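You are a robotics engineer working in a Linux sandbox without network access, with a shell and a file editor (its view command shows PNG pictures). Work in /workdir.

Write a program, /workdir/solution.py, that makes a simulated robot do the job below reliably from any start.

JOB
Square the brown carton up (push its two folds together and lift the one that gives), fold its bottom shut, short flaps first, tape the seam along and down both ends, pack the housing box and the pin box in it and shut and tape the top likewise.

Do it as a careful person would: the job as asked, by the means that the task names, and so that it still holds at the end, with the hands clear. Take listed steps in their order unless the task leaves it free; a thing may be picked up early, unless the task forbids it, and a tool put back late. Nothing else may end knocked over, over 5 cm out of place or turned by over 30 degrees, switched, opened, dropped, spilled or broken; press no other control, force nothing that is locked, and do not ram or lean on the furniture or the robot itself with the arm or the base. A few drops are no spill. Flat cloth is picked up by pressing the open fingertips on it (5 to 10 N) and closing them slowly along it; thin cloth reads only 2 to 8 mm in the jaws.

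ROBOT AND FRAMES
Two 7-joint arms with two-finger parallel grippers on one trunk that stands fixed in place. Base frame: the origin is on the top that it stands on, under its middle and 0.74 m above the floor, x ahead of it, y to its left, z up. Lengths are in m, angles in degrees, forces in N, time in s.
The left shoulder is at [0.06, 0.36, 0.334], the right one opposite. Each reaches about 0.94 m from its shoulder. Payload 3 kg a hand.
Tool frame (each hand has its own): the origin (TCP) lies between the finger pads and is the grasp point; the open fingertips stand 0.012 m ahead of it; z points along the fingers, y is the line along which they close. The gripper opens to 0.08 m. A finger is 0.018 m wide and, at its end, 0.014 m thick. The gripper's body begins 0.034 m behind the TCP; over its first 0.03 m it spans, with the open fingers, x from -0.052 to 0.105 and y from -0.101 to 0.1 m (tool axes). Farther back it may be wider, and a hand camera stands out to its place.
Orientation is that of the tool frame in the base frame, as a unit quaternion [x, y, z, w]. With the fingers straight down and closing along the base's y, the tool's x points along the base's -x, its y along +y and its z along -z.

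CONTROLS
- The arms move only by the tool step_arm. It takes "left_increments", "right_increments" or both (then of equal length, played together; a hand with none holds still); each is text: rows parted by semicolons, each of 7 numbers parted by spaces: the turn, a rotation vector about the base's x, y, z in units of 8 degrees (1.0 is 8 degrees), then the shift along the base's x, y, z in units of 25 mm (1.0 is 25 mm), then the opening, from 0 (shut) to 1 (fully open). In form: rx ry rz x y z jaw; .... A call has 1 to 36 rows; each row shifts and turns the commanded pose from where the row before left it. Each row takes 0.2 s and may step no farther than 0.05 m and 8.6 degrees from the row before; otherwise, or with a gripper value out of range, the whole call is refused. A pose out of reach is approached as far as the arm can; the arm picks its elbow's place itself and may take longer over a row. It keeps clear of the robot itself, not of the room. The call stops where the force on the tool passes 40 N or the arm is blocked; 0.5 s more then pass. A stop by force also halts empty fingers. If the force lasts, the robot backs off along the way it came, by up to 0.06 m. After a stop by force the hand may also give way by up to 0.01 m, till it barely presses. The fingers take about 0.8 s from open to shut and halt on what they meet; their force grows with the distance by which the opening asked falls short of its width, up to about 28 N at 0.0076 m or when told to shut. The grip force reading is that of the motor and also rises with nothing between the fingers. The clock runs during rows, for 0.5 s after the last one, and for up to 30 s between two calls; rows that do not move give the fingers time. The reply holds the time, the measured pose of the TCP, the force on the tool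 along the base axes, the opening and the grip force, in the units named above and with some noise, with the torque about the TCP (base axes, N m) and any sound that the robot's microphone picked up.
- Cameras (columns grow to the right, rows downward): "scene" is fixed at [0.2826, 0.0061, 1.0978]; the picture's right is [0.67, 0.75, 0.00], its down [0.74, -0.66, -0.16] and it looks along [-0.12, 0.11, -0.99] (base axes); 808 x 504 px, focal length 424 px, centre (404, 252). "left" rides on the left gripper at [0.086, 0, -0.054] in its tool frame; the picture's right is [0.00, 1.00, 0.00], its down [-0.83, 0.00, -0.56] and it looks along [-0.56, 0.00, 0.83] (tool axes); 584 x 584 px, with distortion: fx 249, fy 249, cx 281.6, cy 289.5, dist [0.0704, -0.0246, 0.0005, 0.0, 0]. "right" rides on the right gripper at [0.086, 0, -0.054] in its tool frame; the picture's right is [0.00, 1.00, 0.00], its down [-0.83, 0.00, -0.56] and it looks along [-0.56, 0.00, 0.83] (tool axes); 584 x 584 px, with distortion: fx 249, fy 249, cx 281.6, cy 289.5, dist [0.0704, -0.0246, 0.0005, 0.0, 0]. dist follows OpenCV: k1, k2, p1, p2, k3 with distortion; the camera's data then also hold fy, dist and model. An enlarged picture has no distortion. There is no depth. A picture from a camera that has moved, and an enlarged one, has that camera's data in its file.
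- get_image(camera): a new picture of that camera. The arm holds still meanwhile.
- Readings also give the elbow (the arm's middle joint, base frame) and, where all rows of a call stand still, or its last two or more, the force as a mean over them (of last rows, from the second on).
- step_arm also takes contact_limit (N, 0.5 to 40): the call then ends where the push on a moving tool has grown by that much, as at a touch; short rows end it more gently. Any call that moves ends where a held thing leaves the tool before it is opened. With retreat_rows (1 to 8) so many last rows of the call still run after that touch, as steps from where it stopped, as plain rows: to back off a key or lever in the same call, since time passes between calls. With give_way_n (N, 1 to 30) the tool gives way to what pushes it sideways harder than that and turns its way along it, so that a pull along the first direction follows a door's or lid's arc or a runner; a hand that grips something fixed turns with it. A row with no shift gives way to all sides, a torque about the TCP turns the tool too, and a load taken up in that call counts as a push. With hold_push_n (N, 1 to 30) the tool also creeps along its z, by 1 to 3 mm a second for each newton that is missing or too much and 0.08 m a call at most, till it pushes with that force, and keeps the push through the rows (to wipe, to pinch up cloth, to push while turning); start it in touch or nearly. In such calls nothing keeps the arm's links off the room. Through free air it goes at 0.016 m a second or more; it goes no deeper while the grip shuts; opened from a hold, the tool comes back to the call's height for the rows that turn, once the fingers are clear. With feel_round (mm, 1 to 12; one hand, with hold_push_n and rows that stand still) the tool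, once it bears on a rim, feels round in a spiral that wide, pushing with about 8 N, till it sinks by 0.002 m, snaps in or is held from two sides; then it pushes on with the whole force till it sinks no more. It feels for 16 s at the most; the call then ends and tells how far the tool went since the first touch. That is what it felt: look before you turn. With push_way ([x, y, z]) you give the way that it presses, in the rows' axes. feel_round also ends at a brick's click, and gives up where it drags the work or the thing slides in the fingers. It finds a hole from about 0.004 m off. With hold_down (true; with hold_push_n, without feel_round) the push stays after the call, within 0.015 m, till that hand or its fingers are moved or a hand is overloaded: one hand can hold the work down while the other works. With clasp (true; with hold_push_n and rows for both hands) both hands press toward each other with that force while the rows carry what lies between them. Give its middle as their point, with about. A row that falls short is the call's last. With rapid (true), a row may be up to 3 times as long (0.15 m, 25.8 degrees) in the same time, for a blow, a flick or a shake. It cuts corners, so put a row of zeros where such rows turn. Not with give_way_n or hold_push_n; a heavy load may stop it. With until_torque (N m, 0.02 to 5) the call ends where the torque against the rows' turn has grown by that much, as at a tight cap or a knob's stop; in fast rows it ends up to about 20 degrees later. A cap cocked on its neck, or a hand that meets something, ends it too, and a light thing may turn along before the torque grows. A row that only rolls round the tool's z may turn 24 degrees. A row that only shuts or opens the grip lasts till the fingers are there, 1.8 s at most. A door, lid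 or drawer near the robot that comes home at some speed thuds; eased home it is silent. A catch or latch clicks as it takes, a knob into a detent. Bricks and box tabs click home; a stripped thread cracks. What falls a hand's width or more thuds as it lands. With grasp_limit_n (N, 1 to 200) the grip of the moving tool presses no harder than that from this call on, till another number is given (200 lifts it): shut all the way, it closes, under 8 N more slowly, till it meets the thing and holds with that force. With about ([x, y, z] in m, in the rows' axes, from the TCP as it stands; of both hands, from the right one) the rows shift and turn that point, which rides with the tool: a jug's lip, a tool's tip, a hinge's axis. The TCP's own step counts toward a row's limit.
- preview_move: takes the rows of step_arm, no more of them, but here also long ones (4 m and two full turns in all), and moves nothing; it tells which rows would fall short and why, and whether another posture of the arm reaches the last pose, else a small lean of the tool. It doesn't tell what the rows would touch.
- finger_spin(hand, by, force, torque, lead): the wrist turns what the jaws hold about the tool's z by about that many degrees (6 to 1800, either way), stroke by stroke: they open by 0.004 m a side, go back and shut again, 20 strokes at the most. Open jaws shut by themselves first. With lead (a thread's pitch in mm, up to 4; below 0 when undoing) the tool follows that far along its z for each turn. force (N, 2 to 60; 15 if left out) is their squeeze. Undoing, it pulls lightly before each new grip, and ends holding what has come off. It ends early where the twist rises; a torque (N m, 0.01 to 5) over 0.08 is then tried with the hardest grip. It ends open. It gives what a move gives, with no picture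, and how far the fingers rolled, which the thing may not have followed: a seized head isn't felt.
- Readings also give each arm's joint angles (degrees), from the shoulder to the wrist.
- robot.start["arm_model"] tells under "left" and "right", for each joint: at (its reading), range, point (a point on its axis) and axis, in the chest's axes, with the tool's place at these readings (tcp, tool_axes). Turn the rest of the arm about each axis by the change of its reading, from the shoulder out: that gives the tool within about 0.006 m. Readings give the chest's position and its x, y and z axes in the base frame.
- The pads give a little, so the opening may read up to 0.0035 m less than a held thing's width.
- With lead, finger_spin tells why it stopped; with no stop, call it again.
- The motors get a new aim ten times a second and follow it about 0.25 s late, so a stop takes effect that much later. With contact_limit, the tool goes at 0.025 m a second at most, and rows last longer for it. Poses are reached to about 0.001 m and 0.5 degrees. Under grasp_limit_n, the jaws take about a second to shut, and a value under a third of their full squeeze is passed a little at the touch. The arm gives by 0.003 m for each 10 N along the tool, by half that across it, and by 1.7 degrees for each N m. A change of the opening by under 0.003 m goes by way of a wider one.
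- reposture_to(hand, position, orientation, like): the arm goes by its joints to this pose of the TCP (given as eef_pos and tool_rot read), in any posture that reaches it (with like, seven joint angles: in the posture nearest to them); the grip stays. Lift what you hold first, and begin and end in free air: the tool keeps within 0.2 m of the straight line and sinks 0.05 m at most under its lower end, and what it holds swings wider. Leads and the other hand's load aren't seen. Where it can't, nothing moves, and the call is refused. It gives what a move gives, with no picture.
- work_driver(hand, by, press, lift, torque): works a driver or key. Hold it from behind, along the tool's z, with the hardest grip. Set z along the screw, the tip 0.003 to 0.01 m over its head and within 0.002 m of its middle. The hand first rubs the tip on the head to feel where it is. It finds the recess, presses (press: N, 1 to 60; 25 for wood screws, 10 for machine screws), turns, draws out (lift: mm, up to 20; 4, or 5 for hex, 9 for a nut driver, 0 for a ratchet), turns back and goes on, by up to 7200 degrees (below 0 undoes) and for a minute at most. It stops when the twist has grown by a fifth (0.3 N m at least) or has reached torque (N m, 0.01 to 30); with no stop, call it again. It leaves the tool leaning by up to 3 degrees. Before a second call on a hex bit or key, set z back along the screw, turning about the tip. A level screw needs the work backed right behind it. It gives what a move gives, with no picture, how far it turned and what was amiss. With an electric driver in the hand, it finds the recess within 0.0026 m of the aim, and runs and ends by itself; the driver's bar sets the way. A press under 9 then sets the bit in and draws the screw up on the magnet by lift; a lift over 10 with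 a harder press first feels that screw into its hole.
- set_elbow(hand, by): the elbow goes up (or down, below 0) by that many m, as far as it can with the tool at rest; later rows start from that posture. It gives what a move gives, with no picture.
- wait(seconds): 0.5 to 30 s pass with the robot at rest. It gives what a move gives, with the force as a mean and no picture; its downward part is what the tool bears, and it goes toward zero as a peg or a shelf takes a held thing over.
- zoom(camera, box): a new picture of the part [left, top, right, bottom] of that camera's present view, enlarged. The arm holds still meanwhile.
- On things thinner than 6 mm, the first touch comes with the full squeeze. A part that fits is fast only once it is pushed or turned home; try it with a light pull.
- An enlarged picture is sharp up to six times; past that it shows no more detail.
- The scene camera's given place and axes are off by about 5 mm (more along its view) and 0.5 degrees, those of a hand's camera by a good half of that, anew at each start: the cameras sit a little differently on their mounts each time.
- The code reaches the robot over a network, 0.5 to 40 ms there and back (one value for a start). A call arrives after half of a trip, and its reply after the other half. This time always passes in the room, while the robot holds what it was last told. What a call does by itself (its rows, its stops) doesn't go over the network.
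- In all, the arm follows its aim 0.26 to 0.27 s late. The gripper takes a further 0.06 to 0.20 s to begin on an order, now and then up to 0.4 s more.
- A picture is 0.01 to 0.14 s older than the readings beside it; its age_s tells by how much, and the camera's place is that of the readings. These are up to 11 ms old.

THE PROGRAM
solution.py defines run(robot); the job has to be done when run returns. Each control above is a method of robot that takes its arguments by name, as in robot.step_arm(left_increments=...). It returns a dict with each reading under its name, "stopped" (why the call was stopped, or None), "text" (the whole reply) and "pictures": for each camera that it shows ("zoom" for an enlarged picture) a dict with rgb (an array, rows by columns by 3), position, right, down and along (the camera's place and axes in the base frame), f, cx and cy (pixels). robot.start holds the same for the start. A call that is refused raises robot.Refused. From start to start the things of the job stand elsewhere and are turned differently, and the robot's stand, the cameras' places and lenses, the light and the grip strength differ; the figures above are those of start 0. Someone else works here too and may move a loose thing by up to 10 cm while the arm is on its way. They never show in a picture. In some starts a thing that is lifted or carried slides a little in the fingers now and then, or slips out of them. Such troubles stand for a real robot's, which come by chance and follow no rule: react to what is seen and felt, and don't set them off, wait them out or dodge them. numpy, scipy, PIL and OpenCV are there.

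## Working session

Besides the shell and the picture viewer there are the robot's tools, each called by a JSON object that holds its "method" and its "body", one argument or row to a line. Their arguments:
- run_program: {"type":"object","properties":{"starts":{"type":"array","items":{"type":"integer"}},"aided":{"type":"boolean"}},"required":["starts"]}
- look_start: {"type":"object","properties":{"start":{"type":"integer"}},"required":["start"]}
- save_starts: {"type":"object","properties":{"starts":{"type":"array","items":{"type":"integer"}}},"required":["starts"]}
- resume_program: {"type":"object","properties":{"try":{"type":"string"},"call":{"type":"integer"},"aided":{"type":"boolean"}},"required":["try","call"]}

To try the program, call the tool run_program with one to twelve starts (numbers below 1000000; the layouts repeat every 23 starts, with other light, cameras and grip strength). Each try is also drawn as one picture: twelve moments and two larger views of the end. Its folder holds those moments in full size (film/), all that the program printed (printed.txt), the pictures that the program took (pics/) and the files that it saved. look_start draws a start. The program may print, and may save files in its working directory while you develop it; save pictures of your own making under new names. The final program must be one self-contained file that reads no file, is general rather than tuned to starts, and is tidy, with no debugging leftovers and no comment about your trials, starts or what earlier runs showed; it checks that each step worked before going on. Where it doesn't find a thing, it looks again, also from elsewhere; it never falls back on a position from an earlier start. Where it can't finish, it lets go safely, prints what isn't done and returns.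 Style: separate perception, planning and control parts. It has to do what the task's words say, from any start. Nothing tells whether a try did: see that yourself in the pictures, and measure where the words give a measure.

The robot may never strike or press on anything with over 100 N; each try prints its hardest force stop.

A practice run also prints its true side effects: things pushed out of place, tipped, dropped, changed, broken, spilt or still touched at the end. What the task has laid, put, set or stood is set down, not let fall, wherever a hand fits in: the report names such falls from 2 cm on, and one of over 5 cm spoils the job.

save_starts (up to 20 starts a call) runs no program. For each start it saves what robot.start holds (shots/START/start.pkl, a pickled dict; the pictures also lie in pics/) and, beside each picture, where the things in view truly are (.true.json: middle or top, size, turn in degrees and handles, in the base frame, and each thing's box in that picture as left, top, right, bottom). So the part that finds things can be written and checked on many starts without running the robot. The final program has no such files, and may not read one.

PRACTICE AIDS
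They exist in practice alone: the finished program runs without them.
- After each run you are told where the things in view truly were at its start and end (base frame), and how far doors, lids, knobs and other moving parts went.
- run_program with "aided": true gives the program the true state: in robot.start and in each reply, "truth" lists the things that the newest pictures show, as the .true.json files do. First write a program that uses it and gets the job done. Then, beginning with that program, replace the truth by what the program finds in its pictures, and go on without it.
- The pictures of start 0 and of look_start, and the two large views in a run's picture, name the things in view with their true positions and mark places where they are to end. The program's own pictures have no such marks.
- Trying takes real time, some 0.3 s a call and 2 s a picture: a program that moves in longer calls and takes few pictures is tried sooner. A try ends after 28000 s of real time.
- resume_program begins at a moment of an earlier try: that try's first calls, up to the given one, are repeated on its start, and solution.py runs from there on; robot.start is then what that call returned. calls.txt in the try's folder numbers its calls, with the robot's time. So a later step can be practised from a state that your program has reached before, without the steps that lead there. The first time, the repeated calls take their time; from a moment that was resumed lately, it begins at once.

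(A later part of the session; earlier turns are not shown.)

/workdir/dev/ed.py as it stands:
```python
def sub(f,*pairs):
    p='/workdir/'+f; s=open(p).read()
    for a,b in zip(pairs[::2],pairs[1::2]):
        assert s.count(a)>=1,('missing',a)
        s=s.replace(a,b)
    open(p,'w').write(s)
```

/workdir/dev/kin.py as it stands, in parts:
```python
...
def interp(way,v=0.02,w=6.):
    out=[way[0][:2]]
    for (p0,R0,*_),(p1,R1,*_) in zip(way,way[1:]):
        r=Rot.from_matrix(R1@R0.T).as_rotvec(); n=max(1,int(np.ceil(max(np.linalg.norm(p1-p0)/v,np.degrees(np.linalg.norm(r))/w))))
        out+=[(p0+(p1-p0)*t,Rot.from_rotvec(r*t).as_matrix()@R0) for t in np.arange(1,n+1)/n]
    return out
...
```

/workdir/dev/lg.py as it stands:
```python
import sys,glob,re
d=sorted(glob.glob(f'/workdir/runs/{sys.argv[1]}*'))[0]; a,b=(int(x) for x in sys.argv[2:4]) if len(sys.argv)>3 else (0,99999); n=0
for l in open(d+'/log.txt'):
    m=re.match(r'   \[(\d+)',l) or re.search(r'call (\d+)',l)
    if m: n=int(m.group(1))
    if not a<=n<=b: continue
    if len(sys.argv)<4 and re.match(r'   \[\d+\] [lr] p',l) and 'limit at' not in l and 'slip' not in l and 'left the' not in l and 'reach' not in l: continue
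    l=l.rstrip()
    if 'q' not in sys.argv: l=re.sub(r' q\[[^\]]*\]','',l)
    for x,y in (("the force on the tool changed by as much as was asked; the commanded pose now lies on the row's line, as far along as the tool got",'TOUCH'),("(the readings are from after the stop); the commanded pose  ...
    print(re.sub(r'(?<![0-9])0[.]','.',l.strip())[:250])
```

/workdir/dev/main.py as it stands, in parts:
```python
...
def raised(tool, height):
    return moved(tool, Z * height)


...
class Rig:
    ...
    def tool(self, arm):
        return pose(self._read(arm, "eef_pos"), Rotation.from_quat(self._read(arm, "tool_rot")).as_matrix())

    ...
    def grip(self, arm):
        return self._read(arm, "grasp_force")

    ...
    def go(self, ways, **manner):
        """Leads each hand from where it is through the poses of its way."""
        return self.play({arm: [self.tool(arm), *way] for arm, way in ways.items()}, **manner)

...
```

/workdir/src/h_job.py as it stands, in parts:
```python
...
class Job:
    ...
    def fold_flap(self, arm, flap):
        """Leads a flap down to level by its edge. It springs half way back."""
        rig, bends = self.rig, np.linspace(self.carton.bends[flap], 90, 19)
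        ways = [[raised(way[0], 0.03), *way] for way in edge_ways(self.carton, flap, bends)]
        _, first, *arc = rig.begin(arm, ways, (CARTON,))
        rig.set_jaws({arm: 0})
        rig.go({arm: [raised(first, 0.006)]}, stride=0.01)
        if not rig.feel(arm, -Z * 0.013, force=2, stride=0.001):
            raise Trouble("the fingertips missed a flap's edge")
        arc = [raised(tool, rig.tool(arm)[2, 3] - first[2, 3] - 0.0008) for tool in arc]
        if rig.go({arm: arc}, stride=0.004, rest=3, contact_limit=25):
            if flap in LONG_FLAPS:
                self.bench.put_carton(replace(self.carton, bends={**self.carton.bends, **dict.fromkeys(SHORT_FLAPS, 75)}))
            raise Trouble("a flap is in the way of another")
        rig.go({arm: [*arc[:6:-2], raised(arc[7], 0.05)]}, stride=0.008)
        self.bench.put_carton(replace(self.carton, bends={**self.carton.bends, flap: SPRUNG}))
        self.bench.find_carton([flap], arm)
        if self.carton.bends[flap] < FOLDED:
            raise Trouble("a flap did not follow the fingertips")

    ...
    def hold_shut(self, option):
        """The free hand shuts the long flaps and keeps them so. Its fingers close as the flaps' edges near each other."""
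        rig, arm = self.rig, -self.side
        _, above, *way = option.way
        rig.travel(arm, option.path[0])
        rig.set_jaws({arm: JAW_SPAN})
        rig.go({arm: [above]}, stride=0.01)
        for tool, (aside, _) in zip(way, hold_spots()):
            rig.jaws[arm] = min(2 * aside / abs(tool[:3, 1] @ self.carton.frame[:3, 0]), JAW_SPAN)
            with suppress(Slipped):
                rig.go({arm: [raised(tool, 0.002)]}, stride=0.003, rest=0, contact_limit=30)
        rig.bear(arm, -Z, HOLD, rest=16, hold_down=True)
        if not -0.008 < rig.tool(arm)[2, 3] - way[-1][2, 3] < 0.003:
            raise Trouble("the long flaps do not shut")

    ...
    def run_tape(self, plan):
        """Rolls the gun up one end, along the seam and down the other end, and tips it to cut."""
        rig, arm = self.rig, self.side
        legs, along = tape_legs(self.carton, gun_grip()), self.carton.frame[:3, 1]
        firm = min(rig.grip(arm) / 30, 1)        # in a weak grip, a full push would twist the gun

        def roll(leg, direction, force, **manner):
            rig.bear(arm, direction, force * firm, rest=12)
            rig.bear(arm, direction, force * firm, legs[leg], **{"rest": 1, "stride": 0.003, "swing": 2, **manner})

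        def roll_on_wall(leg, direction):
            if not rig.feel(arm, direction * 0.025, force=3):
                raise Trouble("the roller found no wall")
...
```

{"method": "resume_program", "body": {
  "try": "089_start82",
  "call": 258
}}

```text
start 82: the program ran to its end; ended at 857 s after 150 calls; force stops 0; side effects: none; picture: runs/090_start82/film.png
truly, at the start (base frame, m): housing box middle [0.233, 0.171, 0.015], turned -90.0 degrees; brown carton inside top [0.084, -0.088, 0.089], turned -86.0 degrees; pin box middle [0.039, 0.197, 0.02], turned 114.0 degrees; leaflet middle [0.453, -0.284, 0.133], turned -93.0 degrees; clipboard middle [0.5, 0.38, 0.009], turned -84.0 degrees; brown carton back top flap middle [0.235, -0.247, 0.012], turned to 0.0 degrees (shut 90.0, open 0.0)
truly, at the end (base frame, m): brown carton middle [0.102, -0.04, 0.137], turned -93.0 degrees; housing box middle [0.248, 0.268, 0.015], turned 0.0 degrees; brown carton inside top [0.188, -0.045, 0.181], turned -93.0 degrees; pin box middle [0.264, 0.369, 0.02], turned -180.0 degrees; brown carton left bottom flap middle [0.191, 0.031, 0.18], turned to 93.7 degrees (shut 90.0, open 0.0); brown carton left wall middle [0.195, 0.074, 0.137], turned to 87.9 degrees (shut 90.0, open 0.0); brown carton back bottom flap middle [0.232, -0.053, 0.187], turned to 90.2 degrees (shut 90.0, open 0.0); brown carton front bottom flap middle [0.145, -0.042, 0.187], turned to 90.3 degrees (shut 90.0, open 0.0); brown carton back wall middle [0.275, -0.056, 0.137], turned to 92.1 degrees (shut 90.0, open 0.0); brown carton left top flap middle [0.195, 0.074, 0.047], turned to 0.1 degrees (shut 90.0, open 0.0); brown carton right bottom flap middle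 [0.185, -0.127, 0.179], turned to 95.0 degrees (shut 90.0, open 0.0); brown carton back top flap middle [0.274, -0.056, 0.043], turned to 0.6 degrees (shut 90.0, open 0.0); brown carton front top flap middle [0.103, -0.04, 0.043], turned to 0.9 degrees (shut 90.0, open 0.0); brown carton right wall middle [0.182, -0.169, 0.137], turned to 87.9 degrees (shut 90.0, open 0.0); brown carton right top flap middle [0.181, -0.169, 0.047], turned to 0.0 degrees (shut 90.0, open 0.0)
truly, parts that move: brown carton back top flap turns from 90 (shut) to 0 (open) degrees: 0 at the start, -0.3 to 7.3 on the way, 0.6 at the end; brown carton left top flap turns from 90 (shut) to 0 (open) degrees: 0 at the start, 0 to 0.3 on the way, 0.1 at the end; brown carton front top flap turns from 90 (shut) to 0 (open) degrees: 0 at the start, 0 to 4.2 on the way, 0.9 at the end; brown carton left wall turns from 90 (shut) to 0 (open) degrees: 2 at the start, 2 to 135 on the way, 87.9 at the end; brown carton left bottom flap turns from 90 (shut) to 0 (open) degrees: 0 at the start, -0.1 to 163 on the way, 93.7 at the end; brown carton front bottom flap turns from 90 (shut) to 0 (open) degrees: 0 at the start, -1.9 to 90.4 on the way, 90.3 at the end; brown carton back wall turns from 90 (shut) to 0 (open) degrees: 178 at the start, 45 to 178 on the way, 92.1 at the end; brown carton back bottom flap turns from 90 (shut) to 0 (open) degrees: 0 at the start, -0.1 to 90.4 on the way, 90.2 at the end
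== reached 7 call 405 t 857
real 309s
```

```bash
cd /workdir; ls runs | tail -3; python3 dev/lg.py 090_start82 258 400 | cut -c1-230 | grep -v ' rp$'
```

```text
089_start63
089_start82
090_start82
== 6 tape the bottom call 258 t 525
[261|pic1] fit_carton [.201,.005,.774,-2.444,94.783,94.522,47.367,46.157] a.97 v1.00 |
[264] l p[.201,.005,.3143] F[.7,.5,.6] o.0793
[265] l p[.2003,.0049,.2564] F[-.3,.4,-1.1] o.0793 {lim: 10}
[266] l p[.2011,.0039,.2458] F[-.4,-.1,.0] o.0797 {lim: 2.5} stopped in row 8 (left hand): TOUCH
[267] l p[.2012,.0036,.2408] F[.1,-.1,2.7] o.0797 {push: 5}
[268] l p[.1893,-.0508,.2352] F[-.7,-.3,2.9] o.0798 {push: 5}
[269] l p[.1889,-.0508,.3052] F[-.5,-.3,-.2] o.0795
[272|pic2] fit_carton [.19,-.047,-5.334,-1.522,94.783,94.483,45.869,45.656] a1.00 v1.00 |
[274] l p[.1899,-.0467,.3166] F[-.2,.3,.1] o.0795
[275] l p[.1893,-.0469,.2587] F[-.4,.2,.6] o.0795 {lim: 10}
[276] l p[.1902,-.0469,.2448] F[-.3,.9,.4] o.0798 {lim: 2.5} stopped in row 9 (left hand): TOUCH
[277] l p[.1897,-.0478,.239] F[.0,.2,3.5] o.0798 {push: 5}
[278] l p[.1901,-.0504,.2346] F[-.3,.2,3.2] o.0798 {push: 5}
[279] l p[.1897,-.0506,.303] F[.1,.5,.6] o.0798
[282|pic3] fit_carton [.19,-.048,-4.74,-1.487,94.783,94.44,45.567,45.696] a1.00 v1.00 |
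[284] l p[.1845,-.0686,.2959] F[-.1,.1,-.3] o.0798
[285] l p[.1858,-.0681,.2737] F[-.6,-.5,.0] o.0798
[286] l p[.1861,-.0672,.2571] F[-.5,.2,.2] o.0798 {lim: 30}
[287] l p[.1863,-.0685,.2516] F[-.3,.5,1.2] o.0707 {lim: 30}
[288] l p[.1855,-.0676,.2487] F[.5,.7,2.7] o.0639 {lim: 30}
[289] l p[.1859,-.068,.2422] F[.3,-.4,2.9] o.0584 {lim: 30}
[290] l p[.1842,-.0682,.2381] F[.1,-.4,2.8] o.0532 {lim: 30}
[291] l p[.185,-.0686,.2309] F[-.6,1.1,3.7] o.0493 {lim: 30}
[292] l p[.1858,-.0685,.2264] F[-1.0,-.1,3.7] o.0463 {lim: 30}
[293] l p[.1828,-.0688,.2201] F[.7,-2.1,3.9] o.0441 {lim: 30}
[294] l p[.1847,-.0687,.214] F[-.9,1.2,6.7] o.042 {lim: 30}
[295] l p[.1849,-.0691,.2083] F[-.1,2.1,6.4] o.0413 {lim: 30}
[296] l p[.1852,-.0693,.2031] F[-.5,3.3,10.8] o.0413 {push: 11,'hold_down': True}
[299|pic4] find_gun [.156,-.517,14.664] a.90 v1.00 |
[299] plan right .26 [-29,8,4,158,157,-27,-109]
[304] l p[.1852,-.0696,.2031] F[.8,4.1,12.4] o.0415 r p[.1924,-.4962,.1037] F[.5,.3,-.2] o.0001
[305] l p[.1852,-.0697,.2031] F[.7,3.0,11.0] o.0415 r p[.1926,-.4962,.0847] F[.0,1.3,-.6] o.0001 {lim: 10}
[306] l p[.1852,-.0697,.2031] F[.6,2.2,11.0] o.0416 r p[.192,-.4965,.0732] F[-.2,-.3,-.3] o.0001 {lim: 2.5} stopped in row 8 (right hand): TOUCH
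[307] l p[.1852,-.0697,.2031] F[-.5,3.8,10.3] o.0416 r p[.192,-.4965,.0731] F[-1.7,.0,6.9] o.0001 {push: 8}
[308] l p[.1852,-.0698,.2031] F[-.6,3.3,9.9] o.0416 r p[.2073,-.5206,.0731] F[-2.4,3.7,9.1] o.0001 {push: 8}
[309] l p[.1852,-.0698,.2031] F[.7,2.5,10.6] o.0416 r p[.2074,-.5218,.1004] F[-.3,-.4,.7] o.0001
[314|pic5] find_gun [.171,-.541,14.463] a.91 v1.00 |
[314] plan right .36 [-97,11,0,162,-133,-17,23]
[318] l p[.1849,-.0701,.2031] F[.2,2.0,10.9] o.0417 r p[.1425,-.5639,.0718] F[-.1,.6,-.1] o.0596
[319] l p[.1849,-.0702,.2031] F[.5,1.5,10.1] o.0417 r p[.1405,-.5654,.0249] F[.6,.2,.7] o.0596 {lim: 6}
[320] l p[.1849,-.0702,.2031] F[.8,1.8,9.4] o.0417 r p[.1404,-.5656,.0182] F[1.1,.7,2.2] o.0596 {lim: 3} stopped in row 9 (right hand): TOUCH
[321] l p[.1849,-.0702,.2031] F[.0,.7,9.9] o.0417 r p[.1404,-.5653,.018] F[.3,-1.5,1.0] o.0219 g19
[322] l p[.1849,-.0702,.2031] F[-.1,1.7,9.9] o.0417 r p[.1418,-.565,.0733] F[-.3,.1,-4.8] o.0217 g20
[327] l p[.1845,-.0703,.2031] F[.1,.6,10.8] o.0417 r p[.2058,.2416,.2504] F[.1,.0,-4.8] o.0217 g20
[328] l p[.1845,-.0705,.2031] F[-.5,.1,10.3] o.0418 r p[.2053,.2337,.2498] F[-1.1,2.5,-4.9] o.0217 g20 {lim: 3} heard: rip stopped in row 6 (right hand): TOUCH
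[329] l p[.1845,-.0705,.2031] F[.3,-.4,11.1] o.0418 r p[.2056,.2323,.2505] F[1.2,4.4,-3.8] o.0217 g20 {push: 4.975}
[330] l p[.1845,-.0705,.2031] F[.9,.9,10.5] o.0418 r p[.2035,.2168,.3138] F[.5,1.1,-3.5] o.022 g20 {push: 4.975} heard: rip
[331] l p[.1848,-.0705,.2031] F[-.7,2.1,14.5] o.0418 r p[.1996,.1839,.3493] F[.6,-.3,-3.7] o.0221 g20
[332] l p[.1848,-.0705,.2031] F[.7,1.1,9.5] o.0418 r p[.1996,.1841,.3403] F[-.5,-.3,1.4] o.0221 g20 {push: 5.97} heard: rip
[333] l p[.1846,-.0705,.2031] F[.6,-.4,9.6] o.0418 r p[.1969,.1478,.3449] F[-.3,-.1,.9] o.0223 g20 {push: 5.97} heard: rip
[334] l p[.1836,-.0679,.2928] F[-.3,.1,-.2] o.0418
[336] REFUSED left [34,-54,45,156,64,40,69] [25,-90,7,138,48,92,55] jm:9.142 dex:.119 base:.237@9/10 s7-8 self:.154@0/10 s15-0 other:.054@1/10 s20-10
[337] l p[.1359,-.0484,.4594] F[.4,-.1,.7] o.0418
[347] r p[.1968,.1473,.3447] F[-.2,-.3,1.2] o.0223 g20 {push: 5.97} heard: rip
[348] r p[.1863,.0288,.3696] F[-1.1,.0,5.2] o.0237 g20 {push: 5.97} heard: rip,rip,rip
[349] r p[.1758,-.0962,.3801] F[-.2,.7,-.4] o.0218 g20 {push: 5.97} heard: rip,rip
[350] r p[.1648,-.2173,.3606] F[.4,-.1,-2.2] o.0218 g20 {push: 5.97} heard: rip,rip,rip
[351] r p[.1615,-.2555,.349] F[.0,-.4,-2.2] o.0218 g20 {push: 5.97}
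[356] l p[.1527,-.004,.4036] F[-.1,-.5,.5] o.0499
[357] l p[.1525,-.0045,.2171] F[-.6,.8,-.1] o.0499
[358] l p[.1535,-.0045,.2012] F[-1.1,.3,.2] o.0502 {lim: 2.5} stopped in row 11 (left hand): TOUCH
[359] l p[.1535,-.0045,.2009] F[.1,3.3,12.7] o.0502 {push: 11,'hold_down': True}
[360] l p[.1535,-.0046,.2009] F[.4,2.4,11.0] o.0502 r p[.1615,-.2554,.3477] F[.7,-.3,1.5] o.0218 g19 {push: 5.97} heard: rip
[361] l p[.1535,-.0046,.2009] F[.2,2.7,11.8] o.0502 r p[.1608,-.2709,.3459] F[.0,.3,1.1] o.0218 g20 {push: 5.97}
[362] l p[.1534,-.0046,.2009] F[1.4,3.6,11.6] o.0502 r p[.1573,-.3036,.3204] F[-1.0,.4,-4.7] o.0218 g20
[363] l p[.1534,-.0046,.2009] F[.4,2.7,11.3] o.0502 r p[.1597,-.2825,.3199] F[.6,-.7,-4.1] o.0239 g20 {lim: 3} heard: rip stopped in row 13 (right hand): TOUCH
[364] l p[.1534,-.0046,.2009] F[.1,2.3,12.0] o.0502 r p[.1601,-.2789,.3208] F[-.4,-2.5,-4.4] o.0243 g20 {push: 4.975}
[365] l p[.1534,-.0046,.2009] F[.3,3.0,11.2] o.0502 r p[.1604,-.2777,.2771] F[-1.3,-4.5,-2.9] o.0244 g20 {push: 4.975} heard: snap,rip,snap
[366] l p[.1535,-.0046,.2009] F[.5,2.7,12.1] o.0502 r p[.1602,-.2772,.2771] F[-.8,-3.3,-4.2] o.0244 g20 {push: 4.975}
[367] l p[.1534,-.0046,.2009] F[.4,3.1,10.9] o.0502 r p[.1627,-.2471,.3038] F[.0,-5.3,-.6] o.0244 g20 {push: 4.975}
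[368] l p[.1534,-.0047,.2009] F[-.5,2.5,10.5] o.0502 r p[.1619,-.2685,.3131] F[-.9,.4,-3.7] o.0244 g20
[369] l p[.1533,-.0049,.3981] F[-.4,.0,.3] o.0501
[373] plan right .36 [-97,11,0,162,-133,-17,23]
[375] REFUSED right [-89,-10,8,137,-87,25,19] [-130,-4,6,126,-141,-22,41] jm:10.536 dex:.013 base:.250@0/10 s12-3 self:.171@0/10 s12-2 other:.471@9/10 s1-0
[376] r p[.0934,-.9286,.3666] F[-.1,.7,-3.7] o.0223 g20
[377] REFUSED right [-90,1,-2,148,-117,0,25] [-97,11,0,162,-133,-17,23] jm:12.169 dex:.011 base:.014 base:.030@9/10 s24-1 self:.102@9/10 s12-1 other:.503@9/10 s1-0
[378] r p[.1424,-.5645,.0732] F[-.3,-.5,-4.2] o.0223 g19
[379] r p[.1409,-.5644,.0348] F[.4,-1.2,-3.7] o.0223 g20
[380] r p[.1407,-.5644,.0184] F[-.4,.2,-3.8] o.0223 g20 {lim: 2.5} stopped in row 10 (right hand): TOUCH
[381] r p[.1408,-.5634,.0188] F[1.5,.5,2.9] o.0598
[382] r p[.1409,-.5648,.0684] F[1.0,.7,-.9] o.0598
[389|pic6] fit_carton [.187,-.048,-3.123,-1.836,90.0,89.896,90.016,89.564] a.90 v1.00 |
[389|pic6] seam_taped True |
[397|pic7] end_taped True |
```

```bash
cd /workdir; tail -8 runs/090_start82/log.txt | cut -c1-200; ls runs/090_start82/pics | tail -12; cat dev/sheet.py | head -30
```

```text
   [380] r p[0.1407, -0.5644, 0.0184] F[-0.4, 0.2, -3.8] o0.0223 g20 q[-122, 26, 21, 160, -133, -3, 16] {'contact_limit': 2.5} stopped in row 10 (right hand): the force on the tool changed by as much 
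   [381] r p[0.1408, -0.5634, 0.0188] F[1.5, 0.5, 2.9] o0.0598 q[-122, 26, 21, 160, -133, -3, 16] 
   [382] r p[0.1409, -0.5648, 0.0684] F[1.0, 0.7, -0.9] o0.0598 q[-100, 12, 4, 161, -134, -16, 23] 
   [389|pic6] fit_carton [0.187, -0.048, -3.123, -1.836, 90.0, 89.896, 90.016, 89.564] a0.90 v1.00 | 
   [389|pic6] seam_taped True | 
   [397|pic7] end_taped True | 
   [405|pic8] end_taped True | 
== reached 7 call 405 t 857
329_left.json
329_left.png
347_right.json
347_right.png
362_right.json
362_right.png
445_left.json
445_left.png
454_left.json
454_left.png
462_right.json
462_right.png
"""sheet.py run[_start] [first last|a,b,c] [-c cols] [-h height] [-n filter]: contact sheet -> view/a.png"""
import sys,glob,cv2,numpy as np,os
a=sys.argv[1:]; cols=3; H=420
if '-c' in a: i=a.index('-c'); cols=int(a[i+1]); del a[i:i+2]
if '-h' in a: i=a.index('-h'); H=int(a[i+1]); del a[i:i+2]
pat=''
if '-n' in a: i=a.index('-n'); pat=a[i+1]; del a[i:i+2]
r,*s=a[0].split('_'); runs=sorted(glob.glob(f'/workdir/runs/{int(r):03d}_start{s[0] if s else "*"}'))
num=lambda f:int(os.path.basename(f).split('_')[0]); fs=[]
for run in runs:
    g=sorted(glob.glob(run+'/pics/*.png'))
    if len(a)>1 and ',' in a[1]: g=[f for f in g if num(f) in [int(x) for x in a[1].split(',') if x]]
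    else: g=[f for f in g if (int(a[1]) if len(a)>1 else 1)<=num(f)<=(int(a[2]) if len(a)>2 else 9999)]
    fs+=[f for f in g if pat in os.path.basename(f)]
ims=[]
for f in fs:
    im=cv2.imread(f); im=cv2.resize(im,(int(im.shape[1]*H/im.shape[0]),H),interpolation=cv2.INTER_AREA)
    g=np.percentile(im,98); im=np.clip(im*(235/max(g,120)),0,255).astype(np.uint8)
    cv2.putText(im,f.split('/')[-3][9:]+':'+os.path.basename(f)[:-4],(4,16),0,0.5,(0,255,255),1); ims.append(im)
rows=[np.hstack(ims[i:i+cols]) for i in range(0,len(ims),cols)]; W=max(r.shape[1] for r in rows)
cv2.imwrite('/workdir/view/a.png',np.vstack([np.pad(r,((0,0),(0,W-r.shape[1]),(0,0))) for r in rows])); print(runs,len(fs))
```

```bash
cd /workdir; python3 dev/sheet.py 90_82 445,454,462 -h 480
```

```text
['/workdir/runs/090_start82'] 3
```

View /workdir/view/a.png

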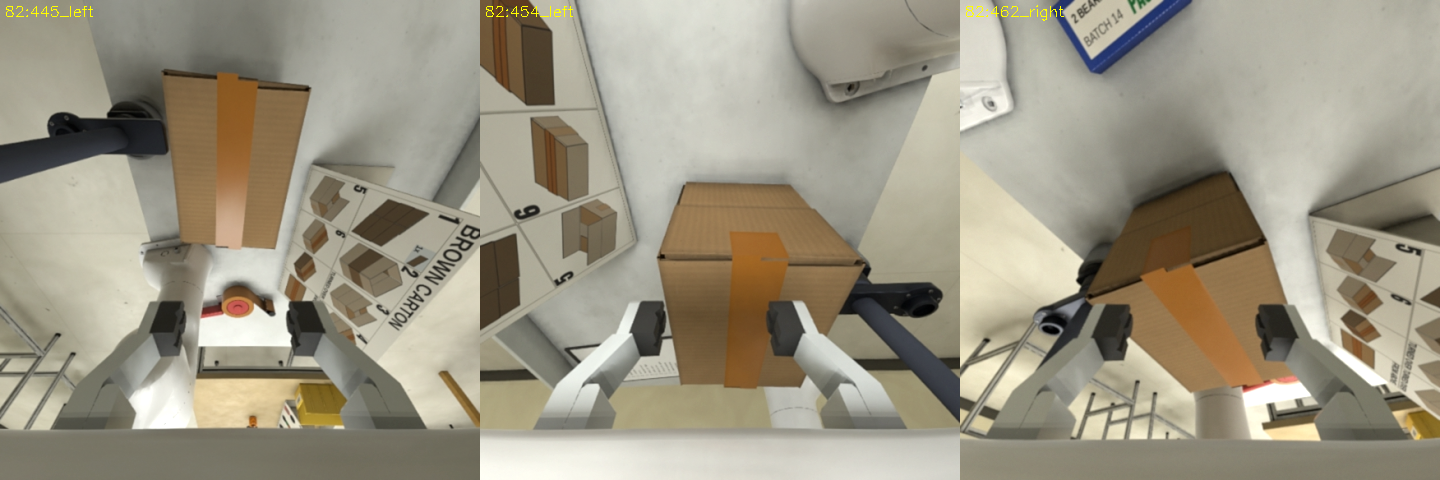

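```bash
cd /workdir; python3 -c "
import cv2
im=cv2.imread('runs/090_start82/pics/454_left.png')[250:370,270:410]
cv2.imwrite('view/a.png',cv2.resize(im,None,fx=6,fy=6,interpolation=cv2.INTER_CUBIC))"; grep -n "heard" runs/089_start38/log.txt runs/089_start30/log.txt | sed -E 's/ q\[[^]]*\]//g; s/l p\[[^]]*\] F\[[^]]*\] o[0-9.]+ r/r/; s/runs.089_//' | cut -c1-190 | head -50
```

```text
start38/log.txt:247:   [361] r p[0.1875, 0.2427, 0.2497] F[-0.1, 1.2, -4.7] o0.022 g28 {'contact_limit': 3} heard: rip stopped in row 7 (right hand): the force on the tool changed by as much
start38/log.txt:249:   [363] r p[0.1873, 0.2227, 0.3136] F[-0.4, 2.4, -3.1] o0.0222 g28 {'hold_push_n': 7.5} heard: rip, rip
start38/log.txt:250:   [364] r p[0.186, 0.1892, 0.3484] F[-0.5, 0.2, -4.1] o0.022 g28  heard: rip
start38/log.txt:252:   [366] r p[0.184, 0.1525, 0.3388] F[-0.3, 0.7, 4.1] o0.0225 g28 {'hold_push_n': 9} heard: rip, rip
start38/log.txt:255:   [372] r p[0.1813, 0.0337, 0.3568] F[-0.6, 1.4, 7.1] o0.0259 g28 {'hold_push_n': 9} heard: rip, rip, rip, rip
start38/log.txt:256:   [373] r p[0.1775, -0.0918, 0.3756] F[0.1, -0.8, 5.6] o0.0239 g28 {'hold_push_n': 9} heard: rip, rip
start38/log.txt:257:   [374] r p[0.1735, -0.2132, 0.3541] F[-0.3, 0.6, 1.3] o0.0217 g28 {'hold_push_n': 9} heard: rip, rip
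start38/log.txt:258:   [375] r p[0.1723, -0.2511, 0.343] F[-0.3, -0.3, 1.4] o0.0217 g28 {'hold_push_n': 9} heard: rip
start38/log.txt:267:   [394] r p[0.1714, -0.2786, 0.3139] F[-0.6, -4.4, -4.5] o0.0224 g28 {'hold_push_n': 7.5} heard: rip
start38/log.txt:268:   [395] r p[0.1712, -0.2714, 0.27] F[-0.1, -5.1, -3.7] o0.0232 g28 {'hold_push_n': 7.5} heard: rip
start38/log.txt:270:   [397] r p[0.1735, -0.2373, 0.2971] F[-0.5, -6.3, 0.6] o0.0236 g28 {'hold_push_n': 7.5} heard: snap
start38/log.txt:469:   [707] r p[0.1994, 0.2446, 0.1651] F[0.3, 1.1, -4.7] o0.0222 g28 {'contact_limit': 3} heard: rip stopped in row 7 (right hand): the force on the tool changed by as much
start38/log.txt:471:   [709] r p[0.1978, 0.2231, 0.2298] F[0.0, 3.3, -4.7] o0.0227 g28 {'hold_push_n': 7.5} heard: rip, rip
start38/log.txt:473:   [711] r p[0.1952, 0.1894, 0.2514] F[-0.8, 0.2, 3.2] o0.0221 g28 {'hold_push_n': 9} heard: rip
start38/log.txt:474:   [712] r p[0.1921, 0.1531, 0.2537] F[0.8, 0.5, 3.8] o0.0232 g29 {'hold_push_n': 9} heard: rip, rip
start38/log.txt:477:   [721] r p[0.1857, 0.0344, 0.2735] F[0.5, 2.1, 9.8] o0.0257 g28 {'hold_push_n': 9} heard: rip, rip, rip, rip
start38/log.txt:478:   [722] r p[0.178, -0.0906, 0.2904] F[0.2, -1.3, 0.2] o0.0219 g28 {'hold_push_n': 9} heard: rip, rip
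start38/log.txt:479:   [723] r p[0.171, -0.2116, 0.2703] F[0.2, 0.4, 1.0] o0.0219 g28 {'hold_push_n': 9} heard: rip, rip, rip
start38/log.txt:480:   [724] r p[0.1687, -0.2504, 0.2593] F[0.1, 0.3, 0.8] o0.0219 g28 {'hold_push_n': 9} heard: rip
start38/log.txt:489:   [734] r p[0.1668, -0.2775, 0.2302] F[-0.3, -4.1, -3.5] o0.0222 g28 {'hold_push_n': 7.5} heard: rip
start38/log.txt:490:   [735] r p[0.1674, -0.2711, 0.1867] F[-0.7, -3.4, -3.8] o0.0234 g28 {'hold_push_n': 7.5} heard: rip, snap, rip
start38/log.txt:491:   [736] r p[0.1673, -0.2673, 0.1874] F[0.5, -4.5, -4.1] o0.0238 g28 {'hold_push_n': 7.5} heard: rip
start38/log.txt:492:   [737] r p[0.1686, -0.2361, 0.2135] F[-0.1, -6.8, 0.2] o0.0237 g28 {'hold_push_n': 7.5} heard: snap
start30/log.txt:246:   [380] l p[0.182, 0.3164, 0.2496] F[-1.4, 1.2, -4.3] o0.0221 g37 r p[0.1901, -0.0126, 0.2006] F[0.3, -2.1, 12.2] o0.0263 {'contact_limit': 3} heard: rip stopped in row 
start30/log.txt:248:   [382] l p[0.1816, 0.2994, 0.3131] F[-0.6, 4.4, -3.0] o0.022 g37 r p[0.1902, -0.0126, 0.2006] F[-0.6, -2.8, 12.1] o0.0263 {'hold_push_n': 7.5} heard: rip, rip
start30/log.txt:250:   [384] l p[0.1819, 0.2653, 0.3389] F[0.4, 0.9, 4.1] o0.0219 g37 r p[0.1902, -0.0125, 0.2006] F[-0.3, -2.4, 11.9] o0.0263 {'hold_push_n': 9} heard: rip
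start30/log.txt:251:   [385] l p[0.1821, 0.2292, 0.344] F[0.1, 1.1, 6.9] o0.0218 g36 r p[0.1902, -0.0125, 0.2006] F[-0.4, -2.1, 13.4] o0.0263 {'hold_push_n': 9} heard: rip
start30/log.txt:254:   [392] l p[0.1825, 0.1099, 0.3731] F[-0.5, 0.2, 6.1] o0.0224 g37 {'hold_push_n': 9} heard: rip, rip, rip
start30/log.txt:255:   [393] l p[0.1822, -0.0151, 0.3784] F[0.7, 1.6, 3.6] o0.0218 g37 {'hold_push_n': 9} heard: rip, rip, rip
start30/log.txt:256:   [394] l p[0.1819, -0.1362, 0.3582] F[0.7, -0.4, 2.0] o0.0218 g37 {'hold_push_n': 9} heard: rip, rip, rip
start30/log.txt:257:   [395] l p[0.1818, -0.1752, 0.3457] F[0.9, -0.4, 3.6] o0.0218 g37 {'hold_push_n': 9} heard: rip
start30/log.txt:265:   [411] l p[0.1814, -0.2152, 0.3153] F[-0.2, 0.3, -3.7] o0.0218 g37 r p[0.1438, 0.0784, 0.2035] F[1.9, 0.8, 8.9] o0.0502 {'contact_limit': 3} heard: rip stopped in row 7
start30/log.txt:267:   [413] l p[0.1816, -0.2081, 0.2724] F[-0.5, -6.4, -3.7] o0.0223 g37 r p[0.1435, 0.0787, 0.2035] F[0.3, 3.4, 11.2] o0.0502 {'hold_push_n': 7.5} heard: rip, rip
start30/log.txt:269:   [415] l p[0.1817, -0.1702, 0.2989] F[0.1, -5.6, -2.1] o0.0224 g37 r p[0.1437, 0.0787, 0.2035] F[1.2, 3.1, 11.5] o0.0502 {'hold_push_n': 7.5} heard: snap
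start30/log.txt:535:   [795] l p[0.1828, 0.2994, 0.1659] F[0.0, 2.8, -4.0] o0.0219 g36 r p[0.191, -0.0039, 0.1166] F[-1.0, -2.0, 10.5] o0.0259 {'contact_limit': 3} heard: rip stopped in row 
start30/log.txt:537:   [797] l p[0.183, 0.2828, 0.2299] F[0.4, 3.1, -2.4] o0.0219 g37 r p[0.191, -0.0039, 0.1166] F[-0.8, -2.7, 10.9] o0.0259 {'hold_push_n': 7.5} heard: rip, rip
start30/log.txt:539:   [799] l p[0.1827, 0.2484, 0.2539] F[-0.1, 1.1, 2.1] o0.022 g37 r p[0.1911, -0.0036, 0.1165] F[0.0, -2.5, 10.3] o0.0257 {'hold_push_n': 9} heard: rip
start30/log.txt:540:   [800] l p[0.183, 0.212, 0.2589] F[-0.1, 0.8, 6.9] o0.0223 g37 r p[0.1911, -0.0036, 0.1165] F[0.3, -2.1, 9.8] o0.0257 {'hold_push_n': 9} heard: rip
start30/log.txt:543:   [805] l p[0.1831, 0.0927, 0.2875] F[1.1, 1.6, 8.6] o0.0225 g37 {'hold_push_n': 9} heard: rip, rip, rip
start30/log.txt:544:   [806] l p[0.1825, -0.032, 0.2935] F[0.5, 0.9, 4.8] o0.0218 g37 {'hold_push_n': 9} heard: rip, rip, rip
start30/log.txt:545:   [807] l p[0.1833, -0.1533, 0.2733] F[0.7, 1.1, 2.4] o0.0218 g37 {'hold_push_n': 9} heard: rip, rip, rip
start30/log.txt:546:   [808] l p[0.1829, -0.1923, 0.2615] F[1.0, -0.3, 1.7] o0.0218 g37 {'hold_push_n': 9} heard: rip
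start30/log.txt:554:   [819] l p[0.1827, -0.2298, 0.2305] F[-0.5, 0.2, -3.9] o0.0218 g37 {'contact_limit': 3} heard: rip stopped in row 8 (left hand): the force on the tool changed by as muc
start30/log.txt:556:   [821] l p[0.1829, -0.2237, 0.189] F[-0.4, -5.7, -3.7] o0.0224 g37 r p[0.1469, 0.0622, 0.1188] F[1.2, 0.5, 10.2] o0.0494 {'hold_push_n': 7.5} heard: rip, rip, snap, rip
start30/log.txt:558:   [823] l p[0.1829, -0.1869, 0.2146] F[0.5, -5.7, -2.2] o0.0224 g37 r p[0.1469, 0.0622, 0.1188] F[1.0, 1.0, 10.5] o0.0494 {'hold_push_n': 7.5} heard: snap
```

View /workdir/view/a.png

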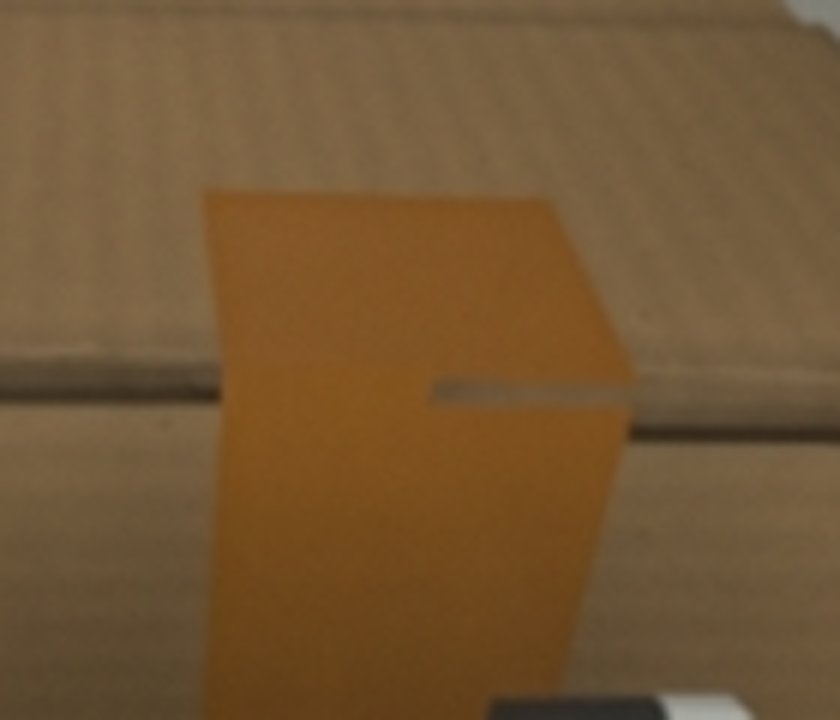

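```bash
cd /workdir; python3 dev/lg.py 089_start38 589 655 | cut -c1-200 | grep -v ' rp$'; echo; python3 dev/lg.py 089_start30 589 680 | cut -c1-200 | grep -v ' rp$' | grep -E "fit_|While|==|TOUCH"; python3 dev/lg.py 089_start38 292 312 q| cut -c1-330 | grep -v ' rp$'
```

```text
[589] r p[.1844,.1054,.2148] F[-.7,1.0,-.3] o.0698
== 10 fold the top's long flaps call 589 t 1229
[594|pic50] fit_carton [.208,-.0,-1.319,2.205,95.0,94.967,-.755,1.208] a.96 v1.00 |
[597] l p[.3005,.0007,.2311] F[.6,.1,.6] o.0 g21
[598] l p[.3014,.0011,.206] F[-.1,.5,-.2] o.0 g22
[599] l p[.3013,.0006,.2011] F[-.2,.3,.1] o.0 g22 {lim: 2} stopped in row 7 (left hand): TOUCH
[600] l p[.2125,.0021,.1199] F[-.4,-2.5,2.2] o.0 g22 {lim: 25}
[601] l p[.2125,.0021,.1199] F[-.3,-1.6,3.3] o.0 g22 {lim: 25}
[602] l p[.2463,.0039,.2321] F[.3,-.5,.2] o.0 g22
[605|pic51] fit_carton [.216,.001,-1.361,2.044,94.874,94.855,49.608,1.257] a.97 v1.00 |
[610] l p[.1246,-.0394,.2311] F[-.2,-.2,-.2] o.0 g22
[611] l p[.1246,-.0391,.2077] F[.4,.3,-.1] o.0 g22
[612] l p[.1247,-.0402,.2012] F[-.7,.0,.1] o.0 g22 {lim: 2} stopped in row 8 (left hand): TOUCH
[613] l p[.2084,-.0429,.1232] F[-.9,1.2,14.6] o.0 g22 {lim: 25}
[614] l p[.2082,-.0428,.1229] F[-1.0,2.1,14.5] o.0 g22 {lim: 25}
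[615] l p[.1777,-.04,.2272] F[.2,1.0,-.3] o.0 g22
[618|pic52] fit_carton [.218,.002,-.492,2.386,94.686,94.672,47.642,1.788] a.98 v1.00 |
While trying to fold the top's long flaps: a flap did not follow the fingertips.
[619] r p[.4117,-.3606,.7902] F[.9,-.1,1.1] o.0799
[626|pic53] fit_carton [.218,.0,-.619,2.548,94.686,94.755,45.808,2.851] a.97 v1.00 |
[629] l p[.1301,-.042,.2311] F[-.1,-.1,.0] o.0 g22
[630] l p[.1299,-.0432,.2062] F[.4,-.1,-1.0] o.0 g22
[631] l p[.1298,-.0431,.2014] F[-.8,.6,-.2] o.0 g22 {lim: 2} stopped in row 8 (left hand): TOUCH
[632] l p[.2113,-.0422,.12] F[2.0,-1.4,2.9] o.0 g22 {lim: 25}
[633] l p[.2112,-.0421,.1199] F[1.1,-2.2,3.9] o.0 g22 {lim: 25}
[634] l p[.1813,-.0439,.2308] F[.7,.3,.4] o.0 g22
[637|pic54] fit_carton [.214,.001,-1.536,2.098,94.601,94.682,47.5,50.158] a.98 v1.00 |
== 11 tape the top call 637 t 1325
[640|pic55] fit_carton [.214,.001,-1.603,2.066,94.508,94.592,47.671,50.542] a.96 v1.00 |
[643] l p[.2142,.0009,.2301] F[.1,-.3,.1] o.0799
[644] l p[.2144,.0007,.1712] F[-.2,-.2,.2] o.0799 {lim: 10}
[645] l p[.2136,.0002,.1611] F[-.1,-.4,.7] o.0799 {lim: 2.5} stopped in row 8 (left hand): TOUCH
[646] l p[.2136,.0007,.1559] F[.9,-1.2,2.6] o.08 {push: 5}
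[647] l p[.1875,-.0402,.1509] F[-.1,.0,2.2] o.0799 {push: 5}
[648] l p[.1893,-.0405,.2212] F[-.4,.1,.1] o.0799
[651|pic56] fit_carton [.199,-.025,-3.139,2.096,94.508,94.64,47.06,48.865] a.98 v1.00 |
[653] l p[.1986,-.0247,.2311] F[.7,.2,.4] o.0799
[654] l p[.1995,-.0248,.1724] F[-.1,-.6,-.6] o.0799 {lim: 10}
[655] l p[.1981,-.0244,.1608] F[-.1,.1,.6] o.0799 {lim: 2.5} stopped in row 8 (left hand): TOUCH

== 10 fold the top's long flaps call 589 t 1255
[594|pic51] fit_carton [.207,-.003,-1.826,2.234,95.413,95.0,.797,-.318] a.96 v1.00 |
[599] r p[.2976,-.0015,.2012] F[.1,-.5,.0] o.0 g26 {lim: 2} stopped in row 8 (right hand): TOUCH
[604|pic52] fit_carton [.211,-.002,-1.253,1.983,95.298,94.891,50.409,.96] a.97 v1.00 |
[611] r p[.1211,.0376,.2011] F[-.4,.5,.2] o.0 g26 {lim: 2} stopped in row 8 (right hand): TOUCH
[616|pic53] fit_carton [.213,-.003,-2.008,2.666,95.118,94.712,47.834,1.344] a.96 v1.00 |
While trying to fold the top's long flaps: a flap did not follow the fingertips.
[622|pic54] fit_carton [.214,-.002,-2.156,2.105,95.211,94.712,45.313,3.194] a.94 v1.00 |
[627] r p[.127,.0394,.2013] F[.0,-.7,1.0] o.0 g26 {lim: 2} stopped in row 8 (right hand): TOUCH
[632|pic55] fit_carton [.205,-.001,-1.836,2.243,95.151,94.636,47.439,50.516] a.95 v1.00 |
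== 11 tape the top call 632 t 1351
[634|pic56] fit_carton [.205,-.001,-1.726,2.324,95.1,94.55,47.948,50.617] a.96 v1.00 |
[639] r p[.2056,-.0013,.1622] F[.5,-.2,1.2] o.08 {lim: 2.5} stopped in row 7 (right hand): TOUCH
[644|pic57] fit_carton [.196,.015,.287,2.333,95.145,94.55,46.267,49.925] a.94 v1.00 |
[648] r p[.1958,.0144,.1615] F[-.2,.7,.2] o.08 {lim: 2.5} stopped in row 9 (right hand): TOUCH
[653|pic58] fit_carton [.193,.019,-.165,2.408,95.193,94.55,46.519,47.611] a.97 v1.00 |
[657] r p[.193,.0187,.1607] F[-1.1,.7,.1] o.08 {lim: 2.5} stopped in row 9 (right hand): TOUCH
[662|pic59] fit_carton [.192,.02,-.041,2.343,95.24,94.55,46.29,46.085] a.97 v1.00 |
[292] l p[.1838,-.059,.2031] F[-.1,2.3,12.6] o.0411 q[19,-20,63,161,10,9,32] r p[.2174,-.5255,.0746] F[.1,-.5,.0] o.0694 q[47,-12,-90,166,139,-3,-185]  right hand out of reach,approached as far as the arm can: row 3 (row 3: the arm would meet the rob
[293] l p[.1838,-.059,.2031] F[.7,1.2,13.3] o.0411 q[19,-20,63,161,10,9,32] r p[.2174,-.5256,.0746] F[.2,-.3,-.1] o.0597 q[47,-12,-90,166,139,-3,-185]
[294] l p[.1838,-.059,.2031] F[.1,1.7,12.3] o.0411 q[19,-20,63,161,10,9,32] r p[.2095,-.5104,.0245] F[-.3,.7,.7] o.0597 q[109,-14,-154,164,147,7,-197] {lim: 6}
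[295] l p[.1838,-.059,.2031] F[-.2,.7,12.3] o.0411 q[19,-20,63,161,10,9,32] r p[.2112,-.5088,.0187] F[.8,.8,1.0] o.0597 q[116,-15,-159,163,148,7,-197] {lim: 3} stopped in row 9 (right hand): TOUCH
[296] l p[.1838,-.059,.2031] F[.9,-1.2,8.2] o.0411 q[19,-20,63,161,10,9,32] r p[.2113,-.5088,.0191] F[1.2,-.4,1.2] o.0222 g28 q[116,-15,-159,164,148,7,-196]
[297|pic27] handle_end .868972602739726 |
[298] l p[.1838,-.059,.2031] F[.6,-.2,8.9] o.0411 q[19,-20,63,161,10,9,32] r p[.2102,-.5108,.059] F[.1,-.1,-3.6] o.0222 g28 q[98,0,-129,174,118,9,-154]  right hand out of reach,approached as far as the arm can: row 5 (row 5: joint 4 at its end (1 is 
While trying to tape the bottom: an arm fell short of its aim.
[299] l p[.1845,-.0574,.2677] F[-.2,.2,.3] o.0411 q[33,-30,48,159,16,22,25]
[301] plan right .31 [51,-13,-94,166,144,-5,-193]
[303] REFUSED right [67,6,-103,165,134,21,-156] [51,-13,-94,166,144,-5,-193] jm:7.518 dex:.004 base:.017 self:.015 base:.033@9/10 s22-1 self:.015@9/10 s14-1 other:.472@9/10 s0-0
[304] r p[.261,-.5577,.0778] F[.9,-.6,-3.6] o.0222 g28 q[65,4,-100,167,131,15,-160]
[304] REFUSED right [65,4,-100,167,131,15,-160] [58,-4,-97,167,138,5,-176] jm:6.700 dex:.003 self:.026 base:.065@9/10 s22-1 self:.026@9/10 s14-1 other:.478@9/10 s0-0
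[305] r p[.2301,-.5369,.0688] F[.0,-.3,-4.0] o.0222 g28 q[68,4,-102,170,127,11,-158]
[308] REFUSED right [62,-12,-93,160,134,-2,-163] [51,-13,-94,166,144,-5,-193] jm:7.518 dex:.032 base:.017 self:.015 base:.033@9/10 s22-1 self:.015@9/10 s14-1 other:.472@9/10 s0-0
[309] r p[.2444,-.5219,.0791] F[-1.0,.3,-4.2] o.0222 g28 q[51,-12,-88,165,134,-4,-173]
[310] REFUSED right [48,-12,-86,168,133,-3,-174] [51,-13,-94,166,144,-5,-193] jm:6.500 dex:.032 base:.017 self:.015 base:.033@9/10 s22-1 self:.015@9/10 s14-1 other:.469@0/10 s0-0
[311] r p[.2173,-.5123,.0736] F[-.1,.5,-3.8] o.0222 g28 q[52,-13,-96,165,149,-5,-199]  right hand out of reach,approached as far as the arm can: row 4 (row 4: the arm would meet the robot's body; short by .004 m and 1.0 degrees)
[312] r p[.2086,-.5105,.038] F[.9,.1,-4.3] o.0222 g28 q[97,-12,-140,165,144,4,-193]
```

```bash
cd /workdir; python3 - <<'EOF'
import sys; sys.path.insert(0,'dev')
from ed import sub
sub('src/h_job.py',
'''        arc = [raised(tool, rig.tool(arm)[2, 3] - first[2, 3] - 0.0008) for tool in arc]
''','''        presses = np.interp(bends[1:], (30, 50), (0.0018, 0.0008))      # a steep flap follows only by friction
        arc = [raised(tool, rig.tool(arm)[2, 3] - first[2, 3] - press) for tool, press in zip(arc, presses)]
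''',
'''firm = min(rig.grip(arm) / 30, 1)        # in a weak grip, a full push would twist the gun''',
'''firm = np.interp(rig.grip(arm), (15, 20, 34), (0.5, 0.66, 1))      # in a weak grip, a full push twists the gun''',
'''        rig.go({arm: [above]}, stride=0.01)

    def return_gun''','''        rig.go({arm: [above]}, stride=0.01, exact=False)

    def return_gun''')
EOF
python3 dev/build.py; cp dev/wrapper.py solution.py; cat solution.py
```

```text
import sys; sys.path.insert(0,'/workdir/dev'); import drive
def run(robot):
    drive.quiet(robot,verbose=True)
```

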